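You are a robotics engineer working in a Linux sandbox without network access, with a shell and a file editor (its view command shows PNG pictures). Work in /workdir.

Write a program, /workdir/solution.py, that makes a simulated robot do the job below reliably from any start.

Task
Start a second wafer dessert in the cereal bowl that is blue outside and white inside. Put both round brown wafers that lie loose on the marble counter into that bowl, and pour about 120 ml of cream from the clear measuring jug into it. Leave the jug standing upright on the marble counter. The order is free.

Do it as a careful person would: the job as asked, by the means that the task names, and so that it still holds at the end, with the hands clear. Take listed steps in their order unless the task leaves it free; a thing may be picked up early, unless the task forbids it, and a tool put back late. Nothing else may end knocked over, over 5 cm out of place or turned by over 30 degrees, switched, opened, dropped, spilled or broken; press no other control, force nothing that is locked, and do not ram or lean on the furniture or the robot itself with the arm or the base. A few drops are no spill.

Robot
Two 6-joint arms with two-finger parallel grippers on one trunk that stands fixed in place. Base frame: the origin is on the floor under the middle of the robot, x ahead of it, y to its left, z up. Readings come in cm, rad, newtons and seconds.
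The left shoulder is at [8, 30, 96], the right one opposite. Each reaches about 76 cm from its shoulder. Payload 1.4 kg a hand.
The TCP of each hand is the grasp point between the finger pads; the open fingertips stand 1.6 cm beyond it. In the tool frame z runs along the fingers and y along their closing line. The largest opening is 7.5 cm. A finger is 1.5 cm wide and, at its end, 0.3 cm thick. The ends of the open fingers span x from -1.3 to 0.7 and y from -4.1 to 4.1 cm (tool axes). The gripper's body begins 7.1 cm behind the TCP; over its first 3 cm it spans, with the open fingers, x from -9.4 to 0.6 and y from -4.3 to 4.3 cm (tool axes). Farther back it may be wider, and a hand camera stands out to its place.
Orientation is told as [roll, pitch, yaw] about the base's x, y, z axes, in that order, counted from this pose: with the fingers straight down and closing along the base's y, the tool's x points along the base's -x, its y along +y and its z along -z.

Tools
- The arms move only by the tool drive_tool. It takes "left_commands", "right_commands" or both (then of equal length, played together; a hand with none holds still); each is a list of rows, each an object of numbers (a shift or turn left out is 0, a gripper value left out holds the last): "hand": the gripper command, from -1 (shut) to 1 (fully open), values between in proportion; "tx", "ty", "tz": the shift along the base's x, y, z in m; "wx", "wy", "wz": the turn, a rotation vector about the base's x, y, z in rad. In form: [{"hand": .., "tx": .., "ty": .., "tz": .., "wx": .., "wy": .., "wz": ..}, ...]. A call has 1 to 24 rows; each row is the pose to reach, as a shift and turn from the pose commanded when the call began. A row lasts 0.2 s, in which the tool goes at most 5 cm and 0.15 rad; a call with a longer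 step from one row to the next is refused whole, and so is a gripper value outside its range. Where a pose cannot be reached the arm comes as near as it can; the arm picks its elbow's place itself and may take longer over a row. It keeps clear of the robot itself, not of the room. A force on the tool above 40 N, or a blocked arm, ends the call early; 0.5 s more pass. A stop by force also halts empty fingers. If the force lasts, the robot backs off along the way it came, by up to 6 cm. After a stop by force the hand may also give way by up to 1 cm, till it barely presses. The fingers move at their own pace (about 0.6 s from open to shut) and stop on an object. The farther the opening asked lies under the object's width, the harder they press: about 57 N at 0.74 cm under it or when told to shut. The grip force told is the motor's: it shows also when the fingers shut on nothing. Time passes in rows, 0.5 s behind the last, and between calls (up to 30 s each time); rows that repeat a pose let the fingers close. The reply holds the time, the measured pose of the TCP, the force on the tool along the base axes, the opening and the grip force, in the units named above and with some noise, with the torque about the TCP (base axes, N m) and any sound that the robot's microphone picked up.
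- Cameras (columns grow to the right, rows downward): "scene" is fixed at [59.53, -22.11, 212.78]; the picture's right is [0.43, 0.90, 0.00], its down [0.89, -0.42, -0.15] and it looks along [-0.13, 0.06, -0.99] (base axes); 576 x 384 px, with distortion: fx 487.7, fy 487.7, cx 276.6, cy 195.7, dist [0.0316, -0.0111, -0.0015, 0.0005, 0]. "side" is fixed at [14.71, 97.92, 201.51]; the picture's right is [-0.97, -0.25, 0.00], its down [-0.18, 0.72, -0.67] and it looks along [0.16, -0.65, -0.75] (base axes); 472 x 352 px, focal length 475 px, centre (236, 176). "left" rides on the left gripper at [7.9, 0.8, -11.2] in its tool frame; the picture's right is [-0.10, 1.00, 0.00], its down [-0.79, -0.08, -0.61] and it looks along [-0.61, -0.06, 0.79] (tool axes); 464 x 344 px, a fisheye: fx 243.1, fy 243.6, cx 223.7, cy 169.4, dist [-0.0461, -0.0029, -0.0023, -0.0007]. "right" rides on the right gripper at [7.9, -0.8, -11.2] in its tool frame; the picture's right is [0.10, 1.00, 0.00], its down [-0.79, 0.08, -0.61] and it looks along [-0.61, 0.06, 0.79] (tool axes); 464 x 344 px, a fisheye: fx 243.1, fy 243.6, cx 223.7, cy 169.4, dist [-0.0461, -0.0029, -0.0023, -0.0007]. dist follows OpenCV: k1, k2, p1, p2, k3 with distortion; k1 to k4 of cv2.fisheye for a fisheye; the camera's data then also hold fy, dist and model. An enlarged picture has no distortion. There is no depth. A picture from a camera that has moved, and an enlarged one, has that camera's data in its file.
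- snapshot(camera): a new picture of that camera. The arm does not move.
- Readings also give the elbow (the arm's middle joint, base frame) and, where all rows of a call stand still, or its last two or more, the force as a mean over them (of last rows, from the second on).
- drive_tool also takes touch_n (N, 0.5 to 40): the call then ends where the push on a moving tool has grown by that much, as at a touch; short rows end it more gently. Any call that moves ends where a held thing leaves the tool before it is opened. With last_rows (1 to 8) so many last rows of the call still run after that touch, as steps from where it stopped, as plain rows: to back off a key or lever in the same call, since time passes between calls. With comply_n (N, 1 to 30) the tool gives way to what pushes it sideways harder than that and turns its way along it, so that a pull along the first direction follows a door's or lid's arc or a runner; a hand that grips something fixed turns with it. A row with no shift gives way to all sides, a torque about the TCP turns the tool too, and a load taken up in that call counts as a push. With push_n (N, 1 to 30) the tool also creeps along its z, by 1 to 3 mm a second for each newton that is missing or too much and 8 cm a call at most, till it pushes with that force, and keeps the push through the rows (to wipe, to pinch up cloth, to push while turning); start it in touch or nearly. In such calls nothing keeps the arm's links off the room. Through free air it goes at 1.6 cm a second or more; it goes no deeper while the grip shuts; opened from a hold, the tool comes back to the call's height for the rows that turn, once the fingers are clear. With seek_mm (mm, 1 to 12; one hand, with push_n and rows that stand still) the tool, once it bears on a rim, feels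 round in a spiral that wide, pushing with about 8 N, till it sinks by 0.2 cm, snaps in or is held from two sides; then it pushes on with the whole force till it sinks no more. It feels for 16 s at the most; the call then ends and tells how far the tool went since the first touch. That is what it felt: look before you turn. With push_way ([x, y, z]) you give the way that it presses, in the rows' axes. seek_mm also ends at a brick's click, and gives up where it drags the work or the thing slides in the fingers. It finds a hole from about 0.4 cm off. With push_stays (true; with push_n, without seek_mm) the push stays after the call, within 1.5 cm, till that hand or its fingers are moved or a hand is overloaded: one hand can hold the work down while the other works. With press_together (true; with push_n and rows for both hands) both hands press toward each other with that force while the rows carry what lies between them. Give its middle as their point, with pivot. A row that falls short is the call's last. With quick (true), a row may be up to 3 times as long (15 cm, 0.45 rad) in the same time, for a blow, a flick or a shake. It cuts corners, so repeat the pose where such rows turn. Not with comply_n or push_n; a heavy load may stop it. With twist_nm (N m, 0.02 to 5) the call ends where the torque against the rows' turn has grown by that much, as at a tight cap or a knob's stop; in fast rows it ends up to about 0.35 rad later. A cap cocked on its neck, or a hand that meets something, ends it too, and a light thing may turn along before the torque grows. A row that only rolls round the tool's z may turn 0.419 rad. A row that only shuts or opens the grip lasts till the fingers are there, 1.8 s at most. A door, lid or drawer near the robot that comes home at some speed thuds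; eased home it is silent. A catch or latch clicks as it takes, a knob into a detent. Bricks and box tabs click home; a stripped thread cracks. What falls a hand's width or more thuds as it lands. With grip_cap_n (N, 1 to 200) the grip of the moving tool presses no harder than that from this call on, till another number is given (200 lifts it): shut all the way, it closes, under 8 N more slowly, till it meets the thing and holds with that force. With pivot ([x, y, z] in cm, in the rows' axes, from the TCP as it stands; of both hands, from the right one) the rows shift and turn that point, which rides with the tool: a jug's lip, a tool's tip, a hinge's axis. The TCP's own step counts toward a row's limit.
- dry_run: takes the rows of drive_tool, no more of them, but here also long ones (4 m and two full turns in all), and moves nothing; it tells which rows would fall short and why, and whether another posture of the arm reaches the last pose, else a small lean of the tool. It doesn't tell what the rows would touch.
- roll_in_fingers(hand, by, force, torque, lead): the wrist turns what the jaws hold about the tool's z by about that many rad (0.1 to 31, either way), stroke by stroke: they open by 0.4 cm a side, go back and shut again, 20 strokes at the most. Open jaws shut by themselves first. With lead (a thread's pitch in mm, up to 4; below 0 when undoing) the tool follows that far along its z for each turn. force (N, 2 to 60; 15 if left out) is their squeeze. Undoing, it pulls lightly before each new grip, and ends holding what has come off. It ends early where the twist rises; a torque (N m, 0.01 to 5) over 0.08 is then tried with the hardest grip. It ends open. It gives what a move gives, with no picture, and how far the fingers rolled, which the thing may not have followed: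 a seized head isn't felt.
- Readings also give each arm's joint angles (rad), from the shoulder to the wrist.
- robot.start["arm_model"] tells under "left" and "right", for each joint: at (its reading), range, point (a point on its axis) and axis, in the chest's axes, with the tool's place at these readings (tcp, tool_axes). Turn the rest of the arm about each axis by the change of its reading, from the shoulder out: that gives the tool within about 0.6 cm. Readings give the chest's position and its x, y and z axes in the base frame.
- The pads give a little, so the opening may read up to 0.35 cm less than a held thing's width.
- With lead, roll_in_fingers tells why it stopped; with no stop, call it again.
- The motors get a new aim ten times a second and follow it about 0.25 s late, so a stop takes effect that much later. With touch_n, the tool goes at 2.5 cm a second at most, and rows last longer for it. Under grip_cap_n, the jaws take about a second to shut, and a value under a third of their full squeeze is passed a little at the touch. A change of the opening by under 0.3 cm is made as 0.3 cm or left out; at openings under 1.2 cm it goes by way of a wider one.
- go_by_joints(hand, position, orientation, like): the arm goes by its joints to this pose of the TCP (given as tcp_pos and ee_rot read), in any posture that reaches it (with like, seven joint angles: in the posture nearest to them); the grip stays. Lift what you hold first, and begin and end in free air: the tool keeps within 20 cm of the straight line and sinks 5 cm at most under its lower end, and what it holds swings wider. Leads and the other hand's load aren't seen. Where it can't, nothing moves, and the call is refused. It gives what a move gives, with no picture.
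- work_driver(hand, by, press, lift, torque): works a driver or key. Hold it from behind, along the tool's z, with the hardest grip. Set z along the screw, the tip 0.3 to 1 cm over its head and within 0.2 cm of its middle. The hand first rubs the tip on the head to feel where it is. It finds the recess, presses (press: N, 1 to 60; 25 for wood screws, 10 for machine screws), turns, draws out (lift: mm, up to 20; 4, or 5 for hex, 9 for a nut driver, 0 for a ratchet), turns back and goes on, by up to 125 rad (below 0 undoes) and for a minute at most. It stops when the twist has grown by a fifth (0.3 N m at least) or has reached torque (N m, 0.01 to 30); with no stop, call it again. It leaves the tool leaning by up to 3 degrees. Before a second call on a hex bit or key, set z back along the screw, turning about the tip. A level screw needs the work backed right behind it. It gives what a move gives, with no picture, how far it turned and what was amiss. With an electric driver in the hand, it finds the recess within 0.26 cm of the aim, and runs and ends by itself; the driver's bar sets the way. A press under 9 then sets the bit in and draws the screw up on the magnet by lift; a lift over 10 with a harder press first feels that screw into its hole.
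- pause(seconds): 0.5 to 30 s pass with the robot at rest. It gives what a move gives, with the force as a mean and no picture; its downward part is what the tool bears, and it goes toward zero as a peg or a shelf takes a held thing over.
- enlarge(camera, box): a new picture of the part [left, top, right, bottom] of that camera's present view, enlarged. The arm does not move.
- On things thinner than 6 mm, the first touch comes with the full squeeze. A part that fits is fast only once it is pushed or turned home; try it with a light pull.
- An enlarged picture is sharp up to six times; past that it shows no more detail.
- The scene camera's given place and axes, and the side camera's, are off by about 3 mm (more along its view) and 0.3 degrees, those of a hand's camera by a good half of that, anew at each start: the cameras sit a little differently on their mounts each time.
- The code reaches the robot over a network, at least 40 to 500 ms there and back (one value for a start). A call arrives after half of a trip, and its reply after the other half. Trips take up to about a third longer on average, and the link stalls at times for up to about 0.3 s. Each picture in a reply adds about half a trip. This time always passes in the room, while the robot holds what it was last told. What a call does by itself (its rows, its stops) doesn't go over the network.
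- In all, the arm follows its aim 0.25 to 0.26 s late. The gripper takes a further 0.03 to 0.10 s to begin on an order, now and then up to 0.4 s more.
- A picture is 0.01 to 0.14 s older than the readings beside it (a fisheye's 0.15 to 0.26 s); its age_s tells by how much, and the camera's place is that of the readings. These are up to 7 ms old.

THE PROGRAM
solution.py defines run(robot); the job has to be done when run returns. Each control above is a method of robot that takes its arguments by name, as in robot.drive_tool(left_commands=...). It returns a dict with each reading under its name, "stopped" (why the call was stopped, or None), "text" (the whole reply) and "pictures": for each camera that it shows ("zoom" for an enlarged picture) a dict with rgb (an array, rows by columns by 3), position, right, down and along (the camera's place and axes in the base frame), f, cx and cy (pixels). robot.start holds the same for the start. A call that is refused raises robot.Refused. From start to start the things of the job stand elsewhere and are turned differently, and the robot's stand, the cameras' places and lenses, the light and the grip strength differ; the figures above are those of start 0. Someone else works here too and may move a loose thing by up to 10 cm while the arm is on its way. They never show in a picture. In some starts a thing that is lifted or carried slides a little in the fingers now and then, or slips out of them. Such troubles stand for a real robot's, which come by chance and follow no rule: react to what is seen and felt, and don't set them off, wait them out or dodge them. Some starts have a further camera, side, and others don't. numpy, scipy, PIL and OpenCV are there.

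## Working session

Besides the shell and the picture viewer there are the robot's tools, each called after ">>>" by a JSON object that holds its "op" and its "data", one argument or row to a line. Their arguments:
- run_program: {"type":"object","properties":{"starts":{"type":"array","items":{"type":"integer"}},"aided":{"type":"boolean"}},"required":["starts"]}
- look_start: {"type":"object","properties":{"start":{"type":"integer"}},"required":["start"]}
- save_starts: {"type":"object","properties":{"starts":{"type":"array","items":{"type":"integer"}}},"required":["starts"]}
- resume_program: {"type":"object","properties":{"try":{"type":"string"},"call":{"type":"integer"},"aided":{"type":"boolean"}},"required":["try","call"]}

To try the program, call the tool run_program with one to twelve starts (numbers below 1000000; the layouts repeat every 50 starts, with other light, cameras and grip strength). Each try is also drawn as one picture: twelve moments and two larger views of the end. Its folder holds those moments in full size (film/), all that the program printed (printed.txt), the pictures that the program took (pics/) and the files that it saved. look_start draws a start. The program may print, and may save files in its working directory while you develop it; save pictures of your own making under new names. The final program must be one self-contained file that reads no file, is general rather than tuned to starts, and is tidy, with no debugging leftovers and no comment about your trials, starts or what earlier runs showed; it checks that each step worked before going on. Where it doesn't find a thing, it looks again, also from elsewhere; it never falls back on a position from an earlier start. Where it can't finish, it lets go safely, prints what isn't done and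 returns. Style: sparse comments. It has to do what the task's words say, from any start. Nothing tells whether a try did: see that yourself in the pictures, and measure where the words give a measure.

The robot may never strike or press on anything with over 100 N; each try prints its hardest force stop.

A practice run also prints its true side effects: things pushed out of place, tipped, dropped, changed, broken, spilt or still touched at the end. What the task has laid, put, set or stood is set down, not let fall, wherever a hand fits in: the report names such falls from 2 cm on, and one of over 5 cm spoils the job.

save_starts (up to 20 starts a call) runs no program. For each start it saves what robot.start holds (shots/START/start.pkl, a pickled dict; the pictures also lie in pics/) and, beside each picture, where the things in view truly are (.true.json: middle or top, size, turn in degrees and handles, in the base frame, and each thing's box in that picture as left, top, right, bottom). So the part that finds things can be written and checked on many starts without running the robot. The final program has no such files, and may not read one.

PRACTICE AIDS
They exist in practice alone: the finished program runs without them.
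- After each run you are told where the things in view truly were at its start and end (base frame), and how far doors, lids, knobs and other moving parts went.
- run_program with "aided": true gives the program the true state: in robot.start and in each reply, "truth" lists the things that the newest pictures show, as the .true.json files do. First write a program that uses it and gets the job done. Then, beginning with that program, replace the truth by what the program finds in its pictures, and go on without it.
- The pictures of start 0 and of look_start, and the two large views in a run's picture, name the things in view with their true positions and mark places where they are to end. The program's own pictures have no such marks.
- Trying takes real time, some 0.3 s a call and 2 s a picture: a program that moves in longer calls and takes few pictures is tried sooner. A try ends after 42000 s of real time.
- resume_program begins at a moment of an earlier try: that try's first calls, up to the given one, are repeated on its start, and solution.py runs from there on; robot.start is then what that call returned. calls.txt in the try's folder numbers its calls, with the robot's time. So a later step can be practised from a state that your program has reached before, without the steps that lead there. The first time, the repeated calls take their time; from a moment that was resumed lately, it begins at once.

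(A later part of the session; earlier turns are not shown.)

```bash
cd /workdir; grep -n -v "sight\|locate\|miss" runs/026_start7/log.txt | cut -c1-260 | sed -n 1,260p
```

```text
1:#1 t2       TRUE wafer [54.50 23.30 90.40] yaw -16.00 tilt 0
2:#1 t2       TRUE wafer [50.70 6.50 90.40] yaw -9.00 tilt 0
3:#1 t2       TRUE bowl [66.40 9.40 93.40] yaw 79.00 tilt 0
4:#1 t2       TRUE jug [62.20 -18.90 97.20] yaw 28.00 tilt 0
6:#6 t8 calm 0.88 0.30
8:#7 t8 survey [[51.   5.5 90. ] [55.  22.5 90. ]] 0.00
9:#7 t8 state 0 0.00 
10:#7 t8 plan [[6.10 left -80.00 35.00] [-inf right 20.00 35.00]]
15:#18 t29 shut 2.69 7.2
16:#19 t31       TRUE wafer [50.10 7.30 93.90] yaw -10.00 tilt 2
17:#20 t36       TRUE wafer [66.10 9.80 98.80] yaw 56.00 tilt 12
19:#22 t37       TRUE wafer [66.00 9.20 97.10] yaw 56.00 tilt 12
20:#23 t38       TRUE wafer [65.90 9.30 98.60] yaw 57.00 tilt 14
22:#25 t41       TRUE wafer [68.60 8.40 95.10] yaw 57.00 tilt 15
23:#26 t42       TRUE wafer [54.50 23.30 90.40] yaw -16.00 tilt 0
24:#26 t42       TRUE wafer [69.30 8.20 94.10] yaw 57.00 tilt 15
25:#27 t44       TRUE wafer [68.90 8.40 91.60] yaw 58.00 tilt 18
26:#28 t44 low [ 0.03  0.01 -0.33] 2.69 [ 2.24 -0.6   1.31] 53.34
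27:#29 t46       TRUE wafer [68.80 8.40 91.50] yaw 57.00 tilt 14
28:#30 t48       TRUE wafer [68.40 8.60 91.20] yaw 57.00 tilt 0
30:#33 t54 calm 0.88 0.30
32:#34 t54 survey [[55.  22.5 90. ]] 1.06
33:#34 t54 state 1 0.00 
34:#34 t54 plan [[4.92 left -60.00 35.00]]
41:#47 t76 shut 2.67 6.8
42:#48 t78       TRUE wafer [53.30 23.90 94.00] yaw -15.00 tilt 3
43:#49 t81       TRUE wafer [66.10 10.20 99.20] yaw 16.00 tilt 14
45:#51 t83       TRUE wafer [65.40 9.60 96.40] yaw 18.00 tilt 13
46:#52 t84       TRUE wafer [65.40 9.30 99.10] yaw 18.00 tilt 17
48:#55 t87       TRUE wafer [67.90 8.60 95.20] yaw 18.00 tilt 16
49:#56 t88       TRUE wafer [68.90 8.30 94.60] yaw 18.00 tilt 17
50:#56 t88       TRUE wafer [68.40 8.60 91.20] yaw 57.00 tilt 0
51:#57 t90       TRUE wafer [68.50 8.20 92.10] yaw 17.00 tilt 3
52:#58 t91 low [ 0.06 -0.04 -0.31] 2.67 [ 2.01 -1.16  1.85] 58.26
53:#59 t92       TRUE wafer [68.50 8.00 92.00] yaw 17.00 tilt 16
55:#63 t100 calm 0.88 0.32
57:#64 t100 survey [] 1.33
58:#64 t100 state 2 0.00 
59:#64 t100 pour plans [[4.15 left 60.00 -163.01 8.00] [4.68 left 65.00 -163.01 4.00] [3.22 left 70.00 -163.01 0.00] [-inf right 20.00 -53.01 0.00] [-inf right 20.00 -43.01 0.00] [-inf right 20.00 -43.01 0.00]]
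60:#64 t100 strokes [[-inf left [ 4.1   4.1  14.02] 15.00 41.16] [4.00 right [ 4.1   4.1  14.02] 60.00 111.99] [-inf left [ 4.1   4.1  14.02] 15.00 12.37] [3.29 right [-2.9   5.02 14.02] 60.00 -46.09]]
63:#74 t121 rim 0.53 27.5
64:#75 t123       TRUE jug [61.60 -17.50 97.30] yaw 50.00 tilt 0
65:#75 t123 stroke [ 0.01  0.4  -0.25] [ 0.15  0.49 -0.46] 0.54 [ 0.09 -0.55  0.75 -0.   -0.02  0.  ]
66:#76 t125       TRUE jug [60.80 -17.40 97.20] yaw 71.00 tilt 0
67:#76 t125 stroke [-0.16 -0.18 -0.29] [ 0.4   0.76 -0.32] 0.54 [ 0.24 -0.36  1.04 -0.01 -0.03  0.01]
68:#77 t126       TRUE jug [60.30 -17.20 97.30] yaw 92.00 tilt 0
69:#77 t126 stroke [-0.12 -0.32 -0.16] [-0.51  0.28 -0.01] 0.54 [ 0.36 -0.04  1.2   0.   -0.04  0.01]
70:#78 t128       TRUE jug [59.90 -17.10 97.40] yaw 113.00 tilt 2
71:#78 t128 stroke [ 0.03 -0.19  0.23] [-0.68  0.11 -0.75] 0.54 [ 0.33  0.15  0.97  0.01 -0.04  0.02]
72:#80 t131       TRUE jug [59.80 -17.30 97.20] yaw 113.00 tilt 0
74:#84 t137 calm 0.88 0.32
76:#85 t137 survey [] 1.34
77:#85 t137 state 2 0.00 
78:#85 t137 pour plans [[4.80 left 60.00 -166.85 8.00] [5.31 left 65.00 -166.85 4.00] [4.36 left 70.00 -166.85 0.00] [-inf right 20.00 -136.85 0.00] [-inf right 20.00 -136.85 0.00] [-inf right 20.00 -126.85 0.00]]
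79:#85 t137 strokes [[-inf left [ 4.1   4.1  14.02] 15.00 126.48] [9.35 right [-2.9   5.02 14.02] 60.00 -166.85] [-inf left [ 4.1   4.1  14.02] 15.00 98.41] [0.39 right [ 4.1   4.1  14.02] 60.00 24.73]]
82:#94 t156 rim 0.41 27.0
83:#95 t158       TRUE jug [59.50 -17.20 97.30] yaw 131.00 tilt 2
84:#95 t158 stroke [ 0.1  -0.14 -0.04] [ 0.25 -0.22 -1.18] 0.41 [-0.3  -0.09  0.67 -0.01 -0.    0.02]
85:#96 t159       TRUE jug [58.70 -16.90 97.50] yaw 152.00 tilt 4
86:#96 t159 stroke [-0.32 -0.15  0.16] [-0.12  0.15 -0.38] 0.41 [ 0.03  0.06  0.51 -0.01 -0.    0.02]
87:#97 t161       TRUE jug [58.80 -16.40 97.50] yaw 172.00 tilt 5
88:#97 t161 stroke [-0.11 -0.01  0.49] [ 0.   -0.    0.16] 0.40 [ 0.13  0.07  0.02 -0.01 -0.    0.02]
89:#98 t163       TRUE jug [59.40 -15.90 97.60] yaw -168.00 tilt 7
90:#98 t163 stroke [0.29 0.09 0.89] [-0.15 -1.47  0.06] 0.40 [-0.15 -0.02 -0.87 -0.    0.02  0.02]
91:#100 t166       TRUE jug [60.00 -16.40 97.20] yaw -171.00 tilt 0
93:#104 t173 calm 0.88 0.32
95:#105 t173 survey [] 1.33
96:#105 t173 state 2 0.00 
97:#105 t173 pour plans [[5.36 left 60.00 -171.90 8.00] [6.83 left 65.00 -171.90 0.00] [6.42 left 70.00 -171.90 0.00] [-inf right 20.00 -131.90 0.00] [-inf right 20.00 -131.90 0.00] [-inf right 20.00 -121.90 0.00]]
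99:#108 t182 U0 288.45 0.22
101:#113 t188 approach 3.00 [-0.06 -0.03 -0.13]
102:#115 t190 approach 1.50 [-0.02  0.08  0.19]
103:#116 t192 approach 0 [-0.04 -0.1  -0.02]
105:#118 t194 bar 0.97 54.4 offset [-1.73  0.28  1.79] sag [-1.91  3.08  0.  ]
106:#119 t194 grip [ 9.25 -0.6   7.61] [-1.1   1.45 -0.85] [0.85 0.75 0.82 1.   0.91]
108:#121 t194 calm 0.88 0.32
109:#122 t197       TRUE jug [59.20 -15.80 97.70] yaw -170.00 tilt 5
110:#122 t197 go [-0.68  0.52 -2.02] [2.43 4.47 0.66] 0.97 [ 0.36 -0.66  0.87 -0.02 -0.04 -0.01]
111:#123 t198 go [-0.38  0.27 -2.01] [1.94 3.94 0.66] 0.97 [ 0.74 -0.92  2.88 -0.06 -0.11 -0.02]
112:#124 t199       TRUE jug [59.40 -16.20 98.30] yaw -171.00 tilt 5
113:#124 t199 go [-0.25  0.06 -1.53] [ 1.95  2.44 -0.  ] 0.97 [ 0.99 -0.98  4.42 -0.09 -0.15 -0.02]
114:#125 t201       TRUE jug [59.60 -16.40 97.60] yaw -171.00 tilt 4
115:#125 t201 go [-0.06  0.   -2.32] [1.67 1.99 0.01] 0.97 [ 0.89 -0.85  5.75 -0.11 -0.16 -0.02]
116:#126 t203       TRUE jug [59.50 -16.50 98.60] yaw -172.00 tilt 4
117:#126 t203 go [-0.2   0.05 -1.17] [ 1.26  1.8  -0.19] 0.97 [ 0.82 -0.7   5.55 -0.11 -0.17 -0.02]
118:#127 t205       TRUE jug [59.60 -16.60 98.90] yaw -172.00 tilt 3
119:#127 t205 go [ 0.03  0.03 -1.25] [0.5  0.88 0.03] 0.97 [ 0.83 -0.75  6.8  -0.11 -0.18 -0.02]
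120:#128 t207       TRUE jug [59.80 -16.70 101.00] yaw -171.00 tilt 2
121:#128 t207 go [ 0.08 -0.12  0.78] [-0.43 -0.21  0.01] 0.97 [ 0.75 -0.64  6.   -0.11 -0.18 -0.02]
122:#129 t207 grip [ 9.3  -0.72  7.5 ] [-0.03  1.03 -0.47] [0.82 0.75 0.82 0.97 0.88]
123:#130 t210       TRUE jug [59.10 -14.80 99.20] yaw -163.00 tilt 4
124:#130 t210 go [-0.06  0.14 -1.34] [ 0.77  0.71 -0.68] 0.96 [ 0.69 -0.69  6.37 -0.11 -0.17 -0.01]
125:#131 t214 TEXT 12 stopped stops so far: 1 | stopped in row 12 (left hand): the arm was blocked; the commanded pose is now the measured one
126:#131 t214       TRUE jug [57.30 -11.80 97.70] yaw -148.00 tilt 6
127:#132 t214 grip [ 9.26 -0.63  7.58] [-1.17 -0.5  -1.42] [0.75 0.75 0.75 1.   0.88]
128:#133 t217       TRUE jug [56.90 -13.50 97.80] yaw -158.00 tilt 6
129:#133 t217 go [-0.7   0.33 -2.75] [2.98 4.27 0.72] 0.97 [ 0.89 -0.52  4.75 -0.08 -0.13 -0.02]
130:#134 t221       TRUE jug [59.30 -16.50 97.60] yaw -172.00 tilt 4
131:#134 t221 go [-0.05  0.08 -2.87] [2.62 2.72 0.19] 0.97 [ 0.57 -0.27  5.76 -0.1  -0.14 -0.02]
132:#135 t221 grip [ 9.22 -0.64  7.54] [-0.27  0.11 -0.4 ] [0.8  0.75 0.75 0.97 0.84]
133:#136 t223       TRUE jug [59.00 -16.10 97.50] yaw -171.00 tilt 3
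134:#136 t223 go [-0.01  0.1  -1.02] [1.06 1.44 0.14] 0.97 [ 0.61 -0.44  6.85 -0.12 -0.16 -0.02]
135:#137 t227       TRUE jug [59.60 -16.50 97.40] yaw -171.00 tilt 1
136:#137 t227 down [ 0.35 -0.43  0.01] [ 0.49 -0.52  0.22]
137:#137 t227 down [ 0.35 -0.43  0.01] [ 0.49 -0.52  0.22]
138:#137 t227 down [ 0.35 -0.43  0.01] [ 0.49 -0.52  0.22]
139:#139 t231 PRINT A step failed: the move stopped in row 12 (left hand): the arm was blocked.
141:#143 t238 calm 0.88 0.32
143:#144 t238 survey [] 1.34
144:#144 t238 state 2 0.00 [0.00 0.00 0.00]
145:#144 t238 pour plans [[5.60 left 60.00 -161.27 4.00] [7.31 left 65.00 -171.27 0.00] [6.42 left 70.00 -171.27 0.00] [-inf right 20.00 -131.27 0.00] [-inf right 20.00 -131.27 0.00] [-inf right 20.00 -121.27 0.00]]
147:#147 t247 U0 287.23 0.22
149:#152 t253 approach 3.00 [-0.03  0.11  0.02]
150:#153 t254 approach 1.50 [-0.03 -0.    0.21]
151:#154 t255 approach 0 [-0.08  0.01  0.19]
153:#156 t257 bar 0.96 54.1 offset [-1.71  0.31  1.72] sag [-1.94  2.65  0.  ]
154:#157 t257 grip [ 9.26 -0.39  7.66] [-1.23  1.32 -1.89] [0.85 0.75 0.82 0.93 0.91]
156:#159 t257 calm 0.88 0.32
157:#160 t260 go [-0.47  0.37 -2.15] [2.11 3.76 0.5 ] 0.96 [-0.26 -0.34  2.08 -0.04 -0.04 -0.01]
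158:#161 t261       TRUE jug [58.80 -15.80 97.70] yaw -171.00 tilt 5
159:#161 t261 go [-0.48  0.4  -1.98] [2.14 3.96 0.73] 0.96 [ 0.21 -0.74  4.06 -0.07 -0.1  -0.02]
160:#162 t263 go [-0.32  0.28 -1.86] [2.19 3.04 0.34] 0.96 [ 0.35 -0.87  4.9  -0.1  -0.14 -0.02]
161:#163 t265       TRUE jug [59.10 -16.20 98.60] yaw -171.00 tilt 4
162:#163 t265 go [-0.07  0.1  -1.36] [1.54 1.81 0.3 ] 0.96 [ 0.17 -0.78  4.94 -0.1  -0.14 -0.03]
163:#164 t267       TRUE jug [59.40 -16.50 98.90] yaw -172.00 tilt 3
164:#164 t267 go [-0.01 -0.16 -1.14] [ 0.76  1.08 -0.01] 0.96 [ 0.2  -0.64  6.06 -0.11 -0.16 -0.03]
165:#165 t269       TRUE jug [59.50 -16.80 100.10] yaw -172.00 tilt 2
166:#165 t269 go [ 0.11 -0.27 -0.12] [-0.05  0.14 -0.13] 0.96 [ 0.11 -0.39  6.16 -0.11 -0.16 -0.03]
167:#166 t269 grip [ 9.26 -0.41  7.66] [0.14 1.02 0.03] [0.85 0.75 0.82 0.97 0.91]
168:#167 t273 TEXT 11 stopped stops so far: 2 | stopped in row 11 (left hand): the arm was blocked; the commanded pose is now the measured one
169:#167 t273       TRUE jug [57.90 -14.00 97.50] yaw -160.00 tilt 3
170:#168 t273 grip [ 9.26 -0.39  7.56] [-2.58  0.28 -2.46] [0.75 0.75 0.75 0.87 0.91]
171:#169 t276       TRUE jug [58.00 -15.70 98.10] yaw -168.00 tilt 4
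172:#169 t276 go [-0.49  0.2  -2.35] [2.56 3.83 1.18] 0.96 [ 0.53 -0.36  4.81 -0.09 -0.13 -0.03]
173:#170 t278       TRUE jug [58.80 -16.40 98.60] yaw -172.00 tilt 3
174:#170 t278 go [-0.29  0.22 -1.93] [ 1.97  2.48 -0.13] 0.96 [ 0.44 -0.26  4.72 -0.09 -0.13 -0.03]
175:#171 t278 grip [ 9.25 -0.42  7.62] [-0.2  -0.17 -0.35] [0.8  0.75 0.75 0.83 0.78]
176:#172 t280       TRUE jug [58.80 -16.30 97.40] yaw -172.00 tilt 3
177:#172 t280 go [ 0.29 -0.13 -1.25] [0.52 0.71 0.19] 0.96 [ 0.25 -0.22  6.37 -0.11 -0.15 -0.03]
178:#173 t283       TRUE jug [58.90 -16.20 97.40] yaw -171.00 tilt 1
179:#173 t283 down [ 0.16 -0.27  0.13] [0.14 0.01 0.88]
180:#173 t283 down [ 0.16 -0.27  0.13] [0.14 0.01 0.88]
181:#173 t283 down [ 0.16 -0.27  0.13] [0.14 0.01 0.88]
182:#174 t285       TRUE jug [58.80 -16.30 97.20] yaw -168.00 tilt 0
183:#175 t288 PRINT A step failed: the move stopped in row 11 (left hand): the arm was blocked.
185:#179 t294 calm 0.88 0.32
187:#180 t294 survey [] 1.33
188:#180 t294 state 2 0.00 [0.00 0.00 0.00]
189:#180 t294 pour plans [[5.89 left 60.00 -158.44 4.00] [7.96 left 65.00 -168.44 0.00] [6.42 left 70.00 -168.44 0.00] [-inf right 20.00 -138.44 0.00] [-inf right 20.00 -128.44 0.00] [-inf right 20.00 -128.44 0.00]]
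191:#183 t304 U0 288.62 0.22
193:#189 t310 approach 3.00 [0.08 0.17 0.42]
194:#191 t312 approach 1.50 [ 0.04  0.08 -0.11]
195:#192 t313 approach 0 [0.09 0.03 0.11]
197:#194 t315 bar 0.96 54.3 offset [-1.81  0.29  1.96] sag [-2.14  3.35  0.  ]
198:#195 t315 grip [ 9.26 -0.48  7.58] [-1.13  0.81 -1.02] [0.85 0.75 0.82 0.93 0.91]
200:#197 t315 calm 0.88 0.32
201:#198 t318       TRUE jug [58.30 -15.90 97.60] yaw -168.00 tilt 4
202:#198 t318 go [-0.41  0.32 -2.32] [1.74 3.37 0.79] 0.96 [-0.56 -0.11  2.17 -0.03 -0.03 -0.02]
203:#199 t319       TRUE jug [57.90 -15.60 97.70] yaw -168.00 tilt 6
204:#199 t319 go [-0.53  0.5  -2.  ] [2.34 4.19 0.5 ] 0.96 [-0.03 -0.61  4.17 -0.07 -0.1  -0.03]
205:#200 t321       TRUE jug [58.00 -15.90 98.20] yaw -168.00 tilt 5
206:#200 t321 go [-0.37  0.24 -1.75] [2.09 3.01 0.22] 0.96 [ 0.13 -0.67  4.72 -0.09 -0.13 -0.03]
207:#201 t323       TRUE jug [58.30 -16.20 98.40] yaw -168.00 tilt 4
208:#201 t323 go [-0.13  0.06 -1.66] [ 1.48  2.16 -0.1 ] 0.96 [ 0.06 -0.55  5.22 -0.09 -0.14 -0.03]
209:#202 t325       TRUE jug [58.60 -16.50 99.00] yaw -169.00 tilt 3
210:#202 t325 go [ 0.16 -0.08 -1.12] [ 0.59  0.67 -0.06] 0.96 [-0.1  -0.48  6.32 -0.11 -0.15 -0.03]
211:#203 t327       TRUE jug [58.70 -16.60 99.90] yaw -169.00 tilt 2
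212:#203 t327 go [ 0.11 -0.13 -0.37] [ 0.35  0.45 -0.08] 0.96 [-0.18 -0.37  6.67 -0.11 -0.16 -0.03]
213:#204 t327 grip [ 9.22 -0.46  7.64] [0.1  0.57 0.01] [0.85 0.75 0.82 0.8  0.91]
214:#205 t330       TRUE jug [58.30 -14.90 100.50] yaw -159.00 tilt 3
215:#205 t330 go [ 0.01 -0.15 -0.4 ] [-0.12 -0.1  -0.38] 0.96 [-0.16 -0.25  7.06 -0.11 -0.15 -0.02]
216:#206 t334 TEXT 12 stopped stops so far: 3 | stopped in row 12 (left hand): the arm was blocked; the commanded pose is now the measured one
217:#206 t334       TRUE jug [56.90 -11.80 97.70] yaw -146.00 tilt 7
218:#207 t334 grip [ 9.24 -0.52  7.59] [-0.76 -0.18 -0.78] [0.78 0.75 0.75 1.   0.88]
219:#208 t338       TRUE jug [56.40 -13.50 98.30] yaw -156.00 tilt 5
220:#208 t338 go [-0.47  0.3  -2.43] [1.97 3.15 0.41] 0.96 [ 0.26 -0.26  4.43 -0.06 -0.1  -0.02]
221:#209 t341       TRUE jug [58.30 -16.50 99.50] yaw -169.00 tilt 3
222:#209 t341 go [-0.03  0.05 -1.19] [1.29 2.37 0.39] 0.96 [-0.   -0.04  3.99 -0.06 -0.11 -0.02]
223:#210 t341 grip [ 9.25 -0.48  7.57] [0.19 0.17 0.19] [0.82 0.75 0.75 1.   0.88]
224:#211 t342       TRUE jug [58.10 -16.30 97.40] yaw -168.00 tilt 2
225:#211 t342 go [ 0.11 -0.03 -1.33] [ 0.66  0.71 -0.3 ] 0.96 [-0.11 -0.01  5.33 -0.07 -0.12 -0.02]
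226:#212 t346 down [ 0.1  -0.17 -0.  ] [-0.28 -0.42  0.53]
227:#212 t346 down [ 0.1  -0.17 -0.  ] [-0.28 -0.42  0.53]
228:#212 t346 down [ 0.1  -0.17 -0.  ] [-0.28 -0.42  0.53]
229:#213 t347       TRUE jug [58.20 -16.20 97.20] yaw -167.00 tilt 0
230:#214 t350 PRINT A step failed: the move stopped in row 12 (left hand): the arm was blocked.
232:#218 t357 calm 0.88 0.32
234:#219 t357 survey [] 1.33
235:#219 t357 state 2 0.00 [0.00 0.00 0.00]
236:#219 t357 pour plans [[5.96 left 60.00 -167.91 4.00] [7.96 left 65.00 -167.91 0.00] [6.42 left 70.00 -167.91 0.00] [-inf right 20.00 -137.91 0.00] [-inf right 20.00 -127.91 0.00] [-inf right 20.00 -127.91 0.00]]
238:#223 t367 U0 289.01 0.23
240:#227 t372 approach 3.00 [-0.   -0.15 -0.03]
241:#228 t373 approach 1.50 [-0.02  0.01 -0.08]
242:#229 t375 approach 0 [ 0.1   0.02 -0.19]
244:#231 t376 bar 0.97 54.0 offset [-1.84  0.27  1.91] sag [-2.24  3.57  0.  ]
245:#232 t376 grip [ 9.27 -0.3   7.39] [-1.21  0.86 -0.86] [0.85 0.75 0.82 0.97 0.91]
247:#234 t376 calm 0.88 0.32
248:#235 t379       TRUE jug [57.80 -16.00 97.50] yaw -167.00 tilt 3
249:#235 t379 go [-0.3   0.25 -2.28] [1.16 2.9  0.11] 0.97 [-1.13  0.16  1.41  0.01  0.01 -0.01]
250:#236 t381       TRUE jug [57.20 -15.60 97.80] yaw -167.00 tilt 6
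251:#236 t381 go [-0.69  0.52 -1.85] [2.55 4.11 0.33] 0.97 [-0.44 -0.37  3.27 -0.04 -0.06 -0.02]
252:#237 t382       TRUE jug [57.40 -15.90 98.50] yaw -167.00 tilt 5
253:#237 t382 go [-0.3   0.15 -1.2 ] [1.79 3.03 0.25] 0.97 [-0.14 -0.52  4.46 -0.07 -0.11 -0.02]
254:#238 t384       TRUE jug [57.80 -16.20 98.70] yaw -168.00 tilt 4
255:#238 t384 go [-0.04 -0.01 -1.39] [1.15 1.39 0.03] 0.97 [-0.23 -0.4   5.07 -0.07 -0.12 -0.02]
256:#239 t385 go [ 0.    0.05 -1.5 ] [ 1.31  1.45 -0.03] 0.97 [-0.47 -0.24  5.2  -0.07 -0.12 -0.03]
257:#240 t387       TRUE jug [57.80 -16.40 99.00] yaw -168.00 tilt 3
258:#240 t387 go [-0.01  0.02 -1.05] [0.91 0.95 0.02] 0.97 [-0.51 -0.22  5.98 -0.08 -0.13 -0.03]
259:#241 t389       TRUE jug [57.90 -16.50 100.20] yaw -168.00 tilt 2
260:#241 t389 go [ 0.02 -0.07 -0.04] [-0.12 -0.1  -0.26] 0.97 [-0.52 -0.16  6.02 -0.08 -0.13 -0.02]
261:#242 t389 grip [ 9.24 -0.3   7.39] [-0.12  1.29  0.08] [0.85 0.75 0.82 0.93 0.88]
262:#243 t392       TRUE jug [57.60 -14.60 100.20] yaw -159.00 tilt 3
263:#243 t392 go [-0.15  0.01 -0.47] [ 0.22 -0.01 -0.28] 0.97 [-0.34 -0.2   6.47 -0.09 -0.13 -0.02]
264:#244 t396       TRUE jug [58.00 -12.60 101.00] yaw -146.00 tilt 5
265:#244 t396 go [ 0.22 -0.2   0.11] [-0.07 -1.13 -0.55] 0.97 [-0.57  0.03  6.29 -0.08 -0.11 -0.01]
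266:#245 t399       TRUE jug [58.00 -10.00 101.30] yaw -133.00 tilt 6
267:#245 t399 go [-0.05 -0.02  0.17] [ 0.18 -1.12 -0.5 ] 0.97 [-0.48  0.05  6.04 -0.09 -0.09 -0.  ]
268:#246 t402       TRUE jug [58.60 -7.90 103.70] yaw -120.00 tilt 5
269:#246 t402 go [ 0.12 -0.34  2.5 ] [-1.77 -2.07 -0.23] 0.97 [-0.58  0.4   3.54 -0.05 -0.06  0.  ]
270:#247 t403       TRUE jug [58.40 -7.00 101.80] yaw -117.00 tilt 6
271:#247 t403 go [-0.19 -0.07  0.46] [-0.45 -0.62 -0.41] 0.97 [-0.4   0.46  3.07 -0.05 -0.04  0.01]
272:#248 t403 grip [ 9.32 -0.35  7.39] [-0.21  0.03 -0.26] [0.85 0.75 0.82 1.   0.97]
274:#250 t403 calm 0.88 0.32
275:#251 t408       TRUE jug [58.60 -5.90 99.70] yaw -116.00 tilt 7
276:#251 t408 go [-0.06 -0.16 -3.2 ] [2.69 2.74 0.71] 0.97 [-0.44  0.74  5.31 -0.07 -0.08 -0.  ]
277:#252 t411       TRUE jug [59.20 -4.00 102.50] yaw -115.00 tilt 19
278:#252 t411 go [-0.09  0.2  -1.54] [2.01 2.59 0.58] 0.97 [-0.61  0.77  5.29 -0.08 -0.09 -0.01]
279:#253 t415       TRUE jug [60.50 -3.40 104.50] yaw -115.00 tilt 32
280:#253 t415 go [ 0.61 -0.22 -0.19] [0.05 0.9  0.67] 0.97 [-1.12  0.85  5.45 -0.09 -0.1  -0.02]
281:#254 t418       TRUE jug [60.40 -3.20 104.70] yaw -115.00 tilt 44
282:#254 t418 go [ 0.38 -0.07 -0.15] [0.12 0.47 0.56] 0.97 [-1.37  0.8   5.56 -0.09 -0.11 -0.03]
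283:#255 t418 grip [ 9.39 -0.36  7.34] [ 0.22  0.38 -0.2 ] [0.82 0.75 0.75 1.   0.97]
284:#255 t418 J 49.09 43.59 -0.59 277.52 0.13
285:#256 t421 TEXT 8 stopped stops so far: 4 | stopped in row 8 (left hand): the arm was blocked; the commanded pose is now the measured one
286:#256 t421       TRUE jug [58.90 -3.00 101.20] yaw -107.00 tilt 51
287:#257 t423       TRUE jug [59.90 -3.10 102.80] yaw -115.00 tilt 37
288:#257 t423 go [ 0.09  0.32 -1.34] [ 0.11  1.52 -0.3 ] 0.97 [-0.63 -0.01  3.56 -0.04 -0.07 -0.01]
289:#258 t425       TRUE jug [59.10 -5.20 102.90] yaw -117.00 tilt 20
290:#258 t425 go [-0.29 -0.07 -0.02] [ 0.33  0.23 -1.42] 0.97 [-0.34  0.06  3.58 -0.05 -0.07  0.02]
291:#259 t428       TRUE jug [58.50 -6.70 101.50] yaw -118.00 tilt 4
292:#259 t428 go [-0.23 -0.03  0.4 ] [-0.16 -0.07 -1.22] 0.97 [-0.11  0.09  3.17 -0.04 -0.07  0.04]
293:#260 t429       TRUE jug [58.50 -6.90 100.60] yaw -117.00 tilt 1
294:#260 t429 go [0.02 0.07 0.08] [-0.16 -0.07 -0.18] 0.97 [-0.14  0.01  3.09 -0.04 -0.07  0.04]
295:#261 t429 grip [ 9.27 -0.25  7.42] [-0.26 -0.63  0.33] [0.82 0.75 0.75 0.93 0.94]
296:#262 t431       TRUE jug [57.80 -9.40 98.40] yaw -127.00 tilt 4
297:#262 t431 go [-0.06 -0.43 -1.77] [0.92 1.17 0.38] 0.97 [-0.08  0.45  4.86 -0.06 -0.09  0.04]
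298:#263 t434       TRUE jug [57.10 -11.10 98.30] yaw -140.00 tilt 6
299:#263 t434 go [-0.35  0.4  -1.67] [1.59 2.45 0.2 ] 0.97 [ 0.03  0.3   4.86 -0.05 -0.11  0.03]
300:#264 t437       TRUE jug [57.20 -13.60 101.10] yaw -154.00 tilt 4
301:#264 t437 go [-0.22  0.5   1.06] [0.11 0.87 0.4 ] 0.97 [ 0.09 -0.05  2.95 -0.04 -0.11  0.02]
302:#265 t440       TRUE jug [57.50 -16.40 99.40] yaw -167.00 tilt 5
303:#265 t440 go [-0.11  0.16 -0.55] [0.37 1.11 0.54] 0.97 [ 0.2  -0.21  3.5  -0.04 -0.13  0.01]
304:#266 t440 grip [ 9.27 -0.34  7.43] [ 0.19  0.28 -0.23] [0.85 0.75 0.82 1.   0.97]
305:#267 t441       TRUE jug [57.70 -16.50 97.60] yaw -168.00 tilt 3
306:#267 t441 go [ 0.37 -0.22 -0.49] [ 0.08 -0.38 -0.74] 0.97 [-0.18  0.01  3.99 -0.05 -0.12  0.03]
307:#268 t444 down [ 0.05 -0.15  0.34] [-0.39  0.94 -1.87]
308:#269 t446       TRUE jug [57.50 -16.50 97.30] yaw -168.00 tilt 1
309:#269 t446 down [-0.15 -0.28  0.13] [-0.41  0.03 -1.62]
310:#269 t446 down [-0.15 -0.28  0.13] [-0.41  0.03 -1.62]
311:#271 t450 PRINT A step failed: the move stopped in row 8 (left hand): the arm was blocked.
```

```bash
cd /workdir; grep -n -v "sight\|locate\|miss" runs/026_start7/log.txt | cut -c1-230 | sed -n '262,600p' | grep -v "approach\|pour plans\|calm\| grip \| down "
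```

```text
315:#276 t457 survey [] 1.33
316:#276 t457 state 2 0.00 [0.00 0.00 0.00]
319:#280 t467 U0 290.15 0.22
325:#290 t479 bar 0.97 53.8 offset [-1.76  0.33  1.9 ] sag [-2.33  3.54  0.  ]
329:#294 t482       TRUE jug [57.00 -16.10 97.60] yaw -168.00 tilt 4
330:#294 t482 go [-0.38  0.25 -2.17] [1.85 3.38 0.19] 0.96 [-0.92  0.2  -0.02  0.02 -0.01  0.03]
331:#295 t483 go [-0.41  0.4  -2.  ] [2.07 3.46 0.22] 0.96 [-0.5  -0.19  1.97 -0.01 -0.07  0.02]
332:#296 t484       TRUE jug [56.60 -15.90 98.20] yaw -168.00 tilt 6
333:#296 t484 go [-0.49  0.39 -1.57] [2.45 3.39 0.1 ] 0.96 [-0.02 -0.59  3.55 -0.05 -0.13  0.02]
334:#297 t485       TRUE jug [57.20 -16.40 99.20] yaw -168.00 tilt 3
335:#297 t485 go [ 0.01 -0.04 -0.87] [0.81 0.94 0.  ] 0.96 [-0.03 -0.55  4.42 -0.07 -0.15  0.02]
336:#298 t486       TRUE jug [57.40 -16.60 99.90] yaw -169.00 tilt 3
337:#298 t486 go [ 0.16 -0.14 -0.32] [ 0.29  0.13 -0.05] 0.96 [-0.19 -0.41  4.73 -0.07 -0.15  0.02]
339:#300 t489 TEXT 7 stopped stops so far: 5 | stopped in row 7 (left hand): the arm was blocked; the commanded pose is now the measured one
340:#300 t489       TRUE jug [56.60 -14.30 97.60] yaw -159.00 tilt 5
342:#302 t492       TRUE jug [56.40 -16.20 97.90] yaw -167.00 tilt 5
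343:#302 t492 go [-0.51  0.28 -2.46] [2.59 4.15 1.21] 0.96 [ 0.44 -0.45  4.36 -0.07 -0.13 -0.01]
345:#304 t494       TRUE jug [56.30 -16.10 97.40] yaw -168.00 tilt 3
346:#304 t494 go [ 0.35 -0.36 -1.19] [ 0.46  0.56 -0.72] 0.97 [ 0.09 -0.09  5.55 -0.08 -0.14 -0.  ]
347:#305 t498       TRUE jug [56.30 -15.80 97.30] yaw -166.00 tilt 1
351:#307 t503 PRINT A step failed: the move stopped in row 7 (left hand): the arm was blocked.
355:#312 t509 survey [] 1.34
356:#312 t509 state 2 0.00 [0.00 0.00 0.00]
359:#316 t520 U0 291.35 0.22
365:#325 t530       TRUE jug [56.50 -15.90 97.30] yaw -163.00 tilt 1
366:#325 t530 bar 0.97 54.1 offset [-1.62  0.27  1.77] sag [-2.35  3.24  0.  ]
370:#329 t533       TRUE jug [55.80 -15.30 97.70] yaw -164.00 tilt 5
371:#329 t533 go [-0.31  0.32 -2.11] [1.54 3.27 0.32] 0.97 [-0.76  0.02  0.77  0.01 -0.01  0.01]
372:#330 t535       TRUE jug [55.30 -15.00 97.90] yaw -164.00 tilt 7
373:#330 t535 go [-0.62  0.47 -1.9 ] [2.81 3.93 0.62] 0.97 [-0.14 -0.45  2.67 -0.04 -0.08 -0.  ]
374:#331 t536       TRUE jug [55.40 -15.30 97.80] yaw -165.00 tilt 7
375:#331 t536 go [-0.4  0.2 -2. ] [1.98 2.78 0.46] 0.97 [ 0.25 -0.65  4.67 -0.08 -0.13 -0.01]
376:#332 t538       TRUE jug [55.50 -15.60 98.80] yaw -165.00 tilt 6
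377:#332 t538 go [-0.2   0.2  -1.11] [ 1.43  1.52 -0.34] 0.97 [ 0.15 -0.56  4.27 -0.07 -0.12 -0.01]
378:#333 t540       TRUE jug [55.70 -15.90 98.60] yaw -166.00 tilt 5
379:#333 t540 go [-0.13 -0.06 -1.46] [ 1.12  1.27 -0.28] 0.97 [ 0.22 -0.44  5.34 -0.09 -0.13 -0.  ]
380:#334 t542       TRUE jug [55.70 -15.80 99.30] yaw -165.00 tilt 4
381:#334 t542 go [-0.1   0.08 -0.82] [0.81 0.86 0.03] 0.97 [ 0.24 -0.45  5.77 -0.09 -0.14 -0.  ]
382:#335 t544       TRUE jug [56.10 -16.00 100.70] yaw -165.00 tilt 3
383:#335 t544 go [ 0.08 -0.21  0.34] [-0.32 -0.4   0.16] 0.97 [ 0.18 -0.26  5.42 -0.09 -0.13 -0.01]
385:#337 t547       TRUE jug [56.30 -13.80 100.40] yaw -155.00 tilt 3
386:#337 t547 go [ 0.19 -0.08 -0.29] [-0.04  0.08 -0.39] 0.97 [ 0.04 -0.22  5.68 -0.09 -0.14  0.  ]
387:#338 t550       TRUE jug [56.30 -10.80 100.70] yaw -143.00 tilt 5
388:#338 t550 go [-0.05  0.03 -0.22] [-0.19 -0.8  -0.7 ] 0.97 [ 0.08 -0.22  5.82 -0.08 -0.12  0.01]
389:#339 t553       TRUE jug [57.10 -8.10 103.30] yaw -129.00 tilt 5
390:#339 t553 go [ 0.1  -0.25  2.17] [-2.08 -2.07 -0.35] 0.97 [-0.01  0.05  3.61 -0.05 -0.09  0.02]
391:#340 t555       TRUE jug [57.00 -6.20 101.00] yaw -123.00 tilt 6
392:#340 t555 go [-0.33  0.15 -0.27] [ 0.18  0.21 -0.25] 0.97 [ 0.32 -0.1   3.88 -0.05 -0.09  0.02]
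396:#344 t559       TRUE jug [57.60 -5.40 101.00] yaw -121.00 tilt 7
397:#344 t559 go [-0.07 -0.21 -1.9 ] [2.08 1.62 0.48] 0.97 [ 0.1   0.42  3.96 -0.05 -0.09  0.01]
398:#345 t563       TRUE jug [58.50 -3.50 101.70] yaw -120.00 tilt 20
399:#345 t563 go [ 0.13  0.09 -2.19] [1.68 2.64 0.66] 0.97 [-0.12  0.37  5.54 -0.07 -0.12  0.  ]
400:#346 t566       TRUE jug [59.70 -3.00 104.80] yaw -121.00 tilt 32
401:#346 t566 go [ 0.59 -0.25  0.19] [-0.52  0.36  0.45] 0.97 [-0.66  0.52  5.34 -0.06 -0.12 -0.01]
402:#347 t569       TRUE jug [59.80 -2.90 104.50] yaw -120.00 tilt 44
403:#347 t569 go [ 0.62 -0.21 -0.28] [-0.05  0.4   0.69] 0.97 [-1.09  0.57  5.6  -0.07 -0.13 -0.02]
405:#348 t569 J 49.16 43.64 0.37 281.32 0.15
406:#349 t572       TRUE jug [59.00 -3.20 104.60] yaw -120.00 tilt 52
407:#349 t572 go [ 0.11 -0.02  0.12] [-0.04  0.14  0.07] 0.97 [-1.13  0.54  5.5  -0.07 -0.13 -0.02]
409:#350 t572 J 51.13 51.39 2.14 270.61 0.16
410:#351 t572 B 0.90 0.24 0.72 [66.71  8.5  90.  ]
411:#351 t572 P 51.20 B 0.00 J 0.00 T 0.00 = 0.00 rate 0.00 lip [-1.16 -2.52 13.16] sag [-0.94  5.25  0.  ] lead [-1.13  0.54  5.5  -0.07 -0.13 -0.02]
412:#352 t574       TRUE jug [59.10 -3.20 106.10] yaw -120.00 tilt 56
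413:#352 t574 go [-0.06  0.05  1.27] [-1.04 -1.15 -0.14] 0.97 [-1.01  0.45  4.26 -0.05 -0.1  -0.01]
415:#353 t574 J 55.08 55.04 0.32 270.78 0.17
416:#354 t574 B 0.90 0.20 0.71 [66.72  8.5  90.  ]
417:#354 t574 P 55.06 B 0.00 J -0.07 T 0.00 = 0.00 rate 0.00 lip [-1.3  -2.58 13.74] sag [-1.15  5.26  0.  ] lead [-1.01  0.45  4.26 -0.05 -0.1  -0.01]
419:#356 t576 J 56.17 55.62 -0.28 269.02 0.18
420:#357 t576 B 0.90 0.18 0.68 [66.71  8.49 90.  ]
421:#357 t576 P 56.00 B 0.00 J 1.40 T 0.00 = 0.00 rate 0.00 lip [-1.39 -2.37 13.53] sag [-1.37  5.42  0.  ] lead [-1.06  0.57  4.2  -0.07 -0.11 -0.02]
422:#358 t578       TRUE jug [59.20 -3.00 105.40] yaw -118.00 tilt 58
424:#359 t578 J 57.44 56.77 -0.91 264.19 0.19
425:#360 t578 B 0.90 0.16 0.69 [66.72  8.5  90.  ]
426:#360 t578 P 57.24 B 0.00 J 4.95 T 0.00 = 0.00 rate 0.00 lip [-1.4  -2.29 12.76] sag [-1.61  5.63  0.  ] lead [-1.14  0.54  4.68 -0.07 -0.11 -0.02]
427:#361 t580       TRUE jug [59.20 -3.10 105.20] yaw -118.00 tilt 60
429:#362 t580 J 58.37 58.09 -0.86 264.03 0.19
430:#363 t580 B 0.90 0.16 0.65 [66.72  8.5  90.  ]
431:#363 t580 P 58.28 B 0.00 J 4.39 T 0.00 = 0.00 rate 0.00 lip [-1.48 -2.35 12.33] sag [-1.67  5.71  0.  ] lead [-1.2   0.6   4.8  -0.06 -0.12 -0.02]
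433:#365 t582 J 58.84 58.44 -1.59 261.41 0.20
434:#366 t582 B 0.90 0.13 0.65 [66.72  8.5  90.  ]
435:#366 t582 P 58.72 B 0.00 J 4.57 T 0.00 = 0.00 rate 0.00 lip [-1.5  -2.22 12.19] sag [-1.88  5.83  0.  ] lead [-1.21  0.58  4.85 -0.07 -0.12 -0.02]
437:#368 t584 J 59.55 58.99 -1.57 257.73 0.20
438:#369 t584 B 0.90 0.14 0.67 [66.72  8.5  90.  ]
439:#369 t584 P 59.38 B 0.00 J 7.81 T 0.00 = 0.00 rate 0.00 lip [-1.56 -2.24 11.92] sag [-2.03  6.    0.  ] lead [-1.21  0.63  4.93 -0.07 -0.12 -0.03]
440:#370 t585       TRUE jug [59.40 -3.10 105.40] yaw -118.00 tilt 62
442:#371 t585 J 60.39 59.62 -1.44 251.76 0.21
443:#372 t585 B 0.88 0.12 0.64 [66.73  8.51 90.  ]
444:#372 t585 P 60.16 B 0.00 J 13.06 T 0.00 = 0.00 rate 0.00 lip [-1.46 -2.29 12.14] sag [-2.21  6.24  0.  ] lead [-1.16  0.61  4.54 -0.06 -0.11 -0.02]
446:#374 t587 J 61.05 60.40 -0.90 241.00 0.20
447:#375 t587 B 1.06 0.14 0.62 [66.72  8.5  90.  ]
448:#375 t587 P 60.86 B 14.84 J 22.53 T 4.37 = 10.44 rate 2.47 lip [-1.34 -2.24 12.19] sag [-2.26  6.43  0.  ] lead [-1.2   0.56  4.34 -0.06 -0.11 -0.02]
449:#376 t589       TRUE jug [59.60 -3.10 105.50] yaw -118.00 tilt 64
451:#377 t589 J 61.77 60.94 -2.13 227.69 0.21
452:#378 t589 B 1.42 0.15 0.58 [66.72  8.5  90.  ]
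453:#378 t589 P 61.52 B 32.39 J 34.24 T 18.59 = 28.41 rate 6.09 lip [-1.44 -2.19 12.03] sag [-2.62  6.69  0.  ] lead [-1.21  0.55  4.3  -0.06 -0.11 -0.02]
454:#379 t591       TRUE jug [59.70 -3.20 105.80] yaw -119.00 tilt 65
455:#380 t591       TRUE wafer [68.60 8.30 92.00] yaw 26.00 tilt 1
457:#380 t591 J 62.45 61.96 0.44 214.60 0.18
458:#381 t591 B 1.60 0.23 0.61 [66.72  8.5  90.  ]
459:#381 t591 P 62.30 B 42.71 J 45.76 T 37.92 = 43.87 rate 8.39 lip [-1.31 -2.4  12.17] sag [-2.25  6.83  0.  ] lead [-1.24  0.6   3.99 -0.06 -0.1  -0.02]
461:#383 t592 J 62.68 61.90 -0.50 199.91 0.20
462:#384 t592 B 1.78 0.23 0.60 [66.72  8.5  90.  ]
463:#384 t592 P 62.45 B 54.00 J 58.69 T 45.81 = 54.90 rate 7.72 lip [-1.19 -2.37 12.02] sag [-2.34  7.07  0.  ] lead [-1.3   0.59  4.08 -0.06 -0.1  -0.02]
464:#385 t594       TRUE wafer [69.00 8.20 92.10] yaw 34.00 tilt 1
465:#385 t594       TRUE wafer [66.30 10.90 92.20] yaw 67.00 tilt 5
467:#386 t594 J 62.95 62.47 -1.13 192.67 0.19
468:#387 t594       TRUE wafer [69.40 8.50 92.30] yaw 34.00 tilt 2
469:#387 t594       TRUE wafer [66.40 11.40 92.30] yaw 71.00 tilt 3
470:#387 t594 B 1.94 0.20 0.62 [66.72  8.5  90.  ]
471:#387 t594 P 62.81 B 64.89 J 65.06 T 55.98 = 64.60 rate 6.93 lip [-1.28 -2.37 12.03] sag [-2.56  7.21  0.  ] lead [-1.31  0.67  4.03 -0.06 -0.1  -0.02]
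472:#388 t595       TRUE wafer [69.50 8.90 92.30] yaw 21.00 tilt 1
473:#388 t595       TRUE wafer [66.90 12.00 92.30] yaw 74.00 tilt 2
475:#389 t595 J 63.31 62.79 -0.12 181.84 0.20
476:#390 t595 B 2.08 0.21 0.57 [66.72  8.5  90.  ]
477:#390 t595 P 63.15 B 75.12 J 74.59 T 65.84 = 75.66 rate 6.79 lip [-1.2  -2.37 12.16] sag [-2.49  7.37  0.  ] lead [-1.38  0.64  3.84 -0.05 -0.09 -0.02]
478:#391 t597       TRUE wafer [67.30 12.40 92.40] yaw 75.00 tilt 2
479:#391 t597       TRUE jug [59.90 -3.20 105.70] yaw -120.00 tilt 67
481:#392 t597 J 63.74 63.10 -0.10 169.92 0.17
482:#393 t597       TRUE wafer [69.80 9.00 92.50] yaw 19.00 tilt 1
483:#393 t597 B 2.22 0.22 0.58 [66.72  8.5  90.  ]
484:#393 t597 P 63.55 B 86.01 J 85.08 T 77.21 = 86.00 rate 6.59 lip [-1.14 -2.42 11.89] sag [-2.5   7.56  0.  ] lead [-1.44  0.67  3.96 -0.05 -0.09 -0.02]
485:#394 t599       TRUE wafer [67.70 12.50 92.60] yaw 79.00 tilt 1
487:#395 t599 J 63.40 63.17 -0.31 167.87 0.17
488:#396 t599 B 2.26 0.21 0.57 [66.72  8.5  90.  ]
489:#396 t599 P 63.33 B 89.24 J 86.88 T 74.27 = 91.33 rate 5.16 lip [-1.16 -2.37 11.93] sag [-2.57  7.63  0.  ] lead [-1.49  0.71  3.98 -0.06 -0.09 -0.02]
490:#397 t600       TRUE wafer [68.00 12.40 92.60] yaw 84.00 tilt 0
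492:#398 t600 J 64.10 64.17 -0.60 164.96 0.16
493:#399 t600       TRUE wafer [69.90 9.30 92.60] yaw 19.00 tilt 0
494:#399 t600 B 2.34 0.22 0.58 [66.72  8.5  90.  ]
495:#399 t600 P 64.12 B 95.89 J 89.45 T 89.23 = 96.40 rate 4.10 lip [-1.27 -2.38 11.8 ] sag [-2.66  7.61  0.  ] lead [-1.55  0.67  3.91 -0.05 -0.1  -0.02]
497:#401 t602 J 64.18 65.13 0.36 167.67 0.19
498:#402 t602 B 2.40 0.22 0.60 [66.72  8.5  90.  ]
499:#402 t602 P 64.46 B 101.02 J 87.06 T 90.29 = 100.79 rate 3.23 lip [-1.24 -2.45 11.49] sag [-2.42  7.32  0.  ] lead [-1.56  0.68  4.16 -0.06 -0.09 -0.02]
500:#403 t603       TRUE wafer [70.00 9.70 92.70] yaw 20.00 tilt 1
501:#403 t603       TRUE jug [59.90 -3.20 105.40] yaw -119.00 tilt 68
503:#404 t603 J 65.00 65.90 1.15 162.40 0.18
504:#405 t603 B 2.46 0.24 0.58 [66.72  8.5  90.  ]
505:#405 t603 P 65.27 B 106.26 J 91.70 T 100.02 = 106.53 rate 3.51 lip [-1.18 -2.6  11.33] sag [-2.07  7.05  0.  ] lead [-1.61  0.73  4.15 -0.05 -0.09 -0.02]
506:#406 t605       TRUE wafer [69.80 10.10 92.80] yaw 20.00 tilt 0
507:#406 t605       TRUE wafer [68.30 12.50 92.80] yaw 86.00 tilt 0
509:#407 t605 J 65.30 66.54 1.75 161.66 0.19
510:#408 t605 B 2.50 0.28 0.58 [66.72  8.5  90.  ]
511:#408 t605 P 65.67 B 109.80 J 92.35 T 100.68 = 110.20 rate 2.99 lip [-1.21 -2.64 11.1 ] sag [-1.65  6.69  0.  ] lead [-1.64  0.72  4.31 -0.06 -0.09 -0.02]
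513:#410 t606 J 66.38 67.26 1.59 157.60 0.21
514:#411 t606 B 2.90 0.27 0.58 [66.72  8.5  90.  ]
515:#411 t606 P 66.64 B 147.62 J 95.93 T 113.63 = 101.45 rate 0.00 lip [-1.16 -2.74 10.84] sag [-1.44  6.42  0.  ] lead [-1.7   0.79  4.33 -0.05 -0.09 -0.02]
517:#413 t608 J 67.37 67.86 0.23 150.13 0.19
518:#414 t608 B 2.98 0.26 0.57 [66.72  8.5  90.  ]
519:#414 t608 P 67.52 B 155.73 J 102.49 T 126.38 = 99.79 rate 0.00 lip [-1.39 -2.65 10.78] sag [-1.66  6.27  0.  ] lead [-1.62  0.75  4.23 -0.05 -0.1  -0.02]
520:#415 t610       TRUE jug [59.80 -3.00 105.40] yaw -120.00 tilt 70
522:#416 t610 J 68.15 67.69 1.61 137.13 0.17
523:#417 t610 B 3.08 0.31 0.57 [66.72  8.5  90.  ]
524:#417 t610 P 68.01 B 166.09 J 113.94 T 137.19 = 108.24 rate 1.16 lip [-1.33 -2.67 10.74] sag [-1.54  6.41  0.  ] lead [-1.57  0.82  4.12 -0.05 -0.09 -0.02]
525:#418 t611       TRUE wafer [69.90 10.30 93.10] yaw 19.00 tilt 0
526:#418 t611       TRUE wafer [68.20 12.60 93.10] yaw 87.00 tilt 0
528:#419 t611 J 68.38 68.55 1.59 134.39 0.19
529:#420 t611 B 3.16 0.28 0.61 [66.72  8.5  90.  ]
530:#420 t611 P 68.43 B 174.53 J 116.35 T 143.50 = 118.10 rate 4.65 lip [-1.39 -2.5  10.72] sag [-1.42  6.37  0.  ] lead [-1.51  0.78  4.08 -0.05 -0.09 -0.02]
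531:#421 t614       TRUE jug [58.90 -2.50 104.20] yaw -119.00 tilt 54
532:#421 t614 go [-0.11  0.51 -0.34] [-0.3   0.07  0.27] 0.96 [-1.4   0.26  4.43 -0.05 -0.09 -0.02]
533:#422 t615       TRUE jug [58.40 -2.90 105.20] yaw -121.00 tilt 38
534:#422 t615 go [-0.69  0.26  1.14] [-0.75 -0.82 -0.59] 0.96 [-0.72  0.01  3.29 -0.04 -0.08 -0.01]
535:#423 t618       TRUE jug [57.90 -4.40 104.00] yaw -122.00 tilt 21
536:#423 t618 go [-0.37  0.1   1.27] [-0.74 -1.02 -0.4 ] 0.96 [-0.35 -0.09  2.02 -0.02 -0.06 -0.  ]
537:#424 t620       TRUE jug [57.20 -5.90 100.90] yaw -122.00 tilt 5
538:#424 t620 go [-0.21  0.04 -0.  ] [ 0.22 -0.15 -0.62] 0.96 [-0.14 -0.13  2.03 -0.03 -0.06  0.01]
539:#425 t621       TRUE jug [57.20 -6.20 100.10] yaw -122.00 tilt 3
540:#425 t621 go [-0.07 -0.   -0.16] [-0.06  0.17 -0.3 ] 0.96 [-0.06 -0.13  2.19 -0.03 -0.06  0.01]
542:#427 t624       TRUE jug [56.60 -8.60 98.80] yaw -131.00 tilt 4
543:#427 t624 go [ 0.1  -0.19 -1.4 ] [1.16 0.76 0.32] 0.96 [-0.16  0.06  3.59 -0.05 -0.07  0.01]
544:#428 t626       TRUE jug [55.70 -11.60 100.30] yaw -145.00 tilt 4
545:#428 t626 go [-0.24  0.04  0.2 ] [0.02 0.35 0.17] 0.96 [ 0.08  0.01  3.39 -0.05 -0.08  0.  ]
546:#429 t628       TRUE jug [55.80 -14.40 100.80] yaw -157.00 tilt 4
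547:#429 t628 go [-0.03  0.15  0.68] [-0.25 -0.44  0.51] 0.96 [ 0.11 -0.14  2.72 -0.04 -0.07 -0.  ]
548:#430 t630       TRUE jug [56.00 -16.20 100.20] yaw -164.00 tilt 5
549:#430 t630 go [ 0.07 -0.1   0.19] [-0.32  0.38  0.1 ] 0.96 [ 0.04 -0.04  2.53 -0.04 -0.08 -0.01]
551:#432 t631       TRUE jug [56.30 -16.40 97.70] yaw -164.00 tilt 4
552:#432 t631 go [ 0.29 -0.14 -0.41] [ 0.11 -0.47 -0.28] 0.96 [-0.25  0.1   2.94 -0.04 -0.07 -0.  ]
553:#433 t634       TRUE jug [56.70 -16.60 97.30] yaw -164.00 tilt 0
558:#436 t638 U1 147.16 0.23 POURED 144.18
562:#441 t646 survey [] 2.01
563:#441 t646 state 2 141.67 [118.10 144.18 141.67]
564:#441 t646 PRINT Not done: the bowl holds about 142 ml of cream.
```

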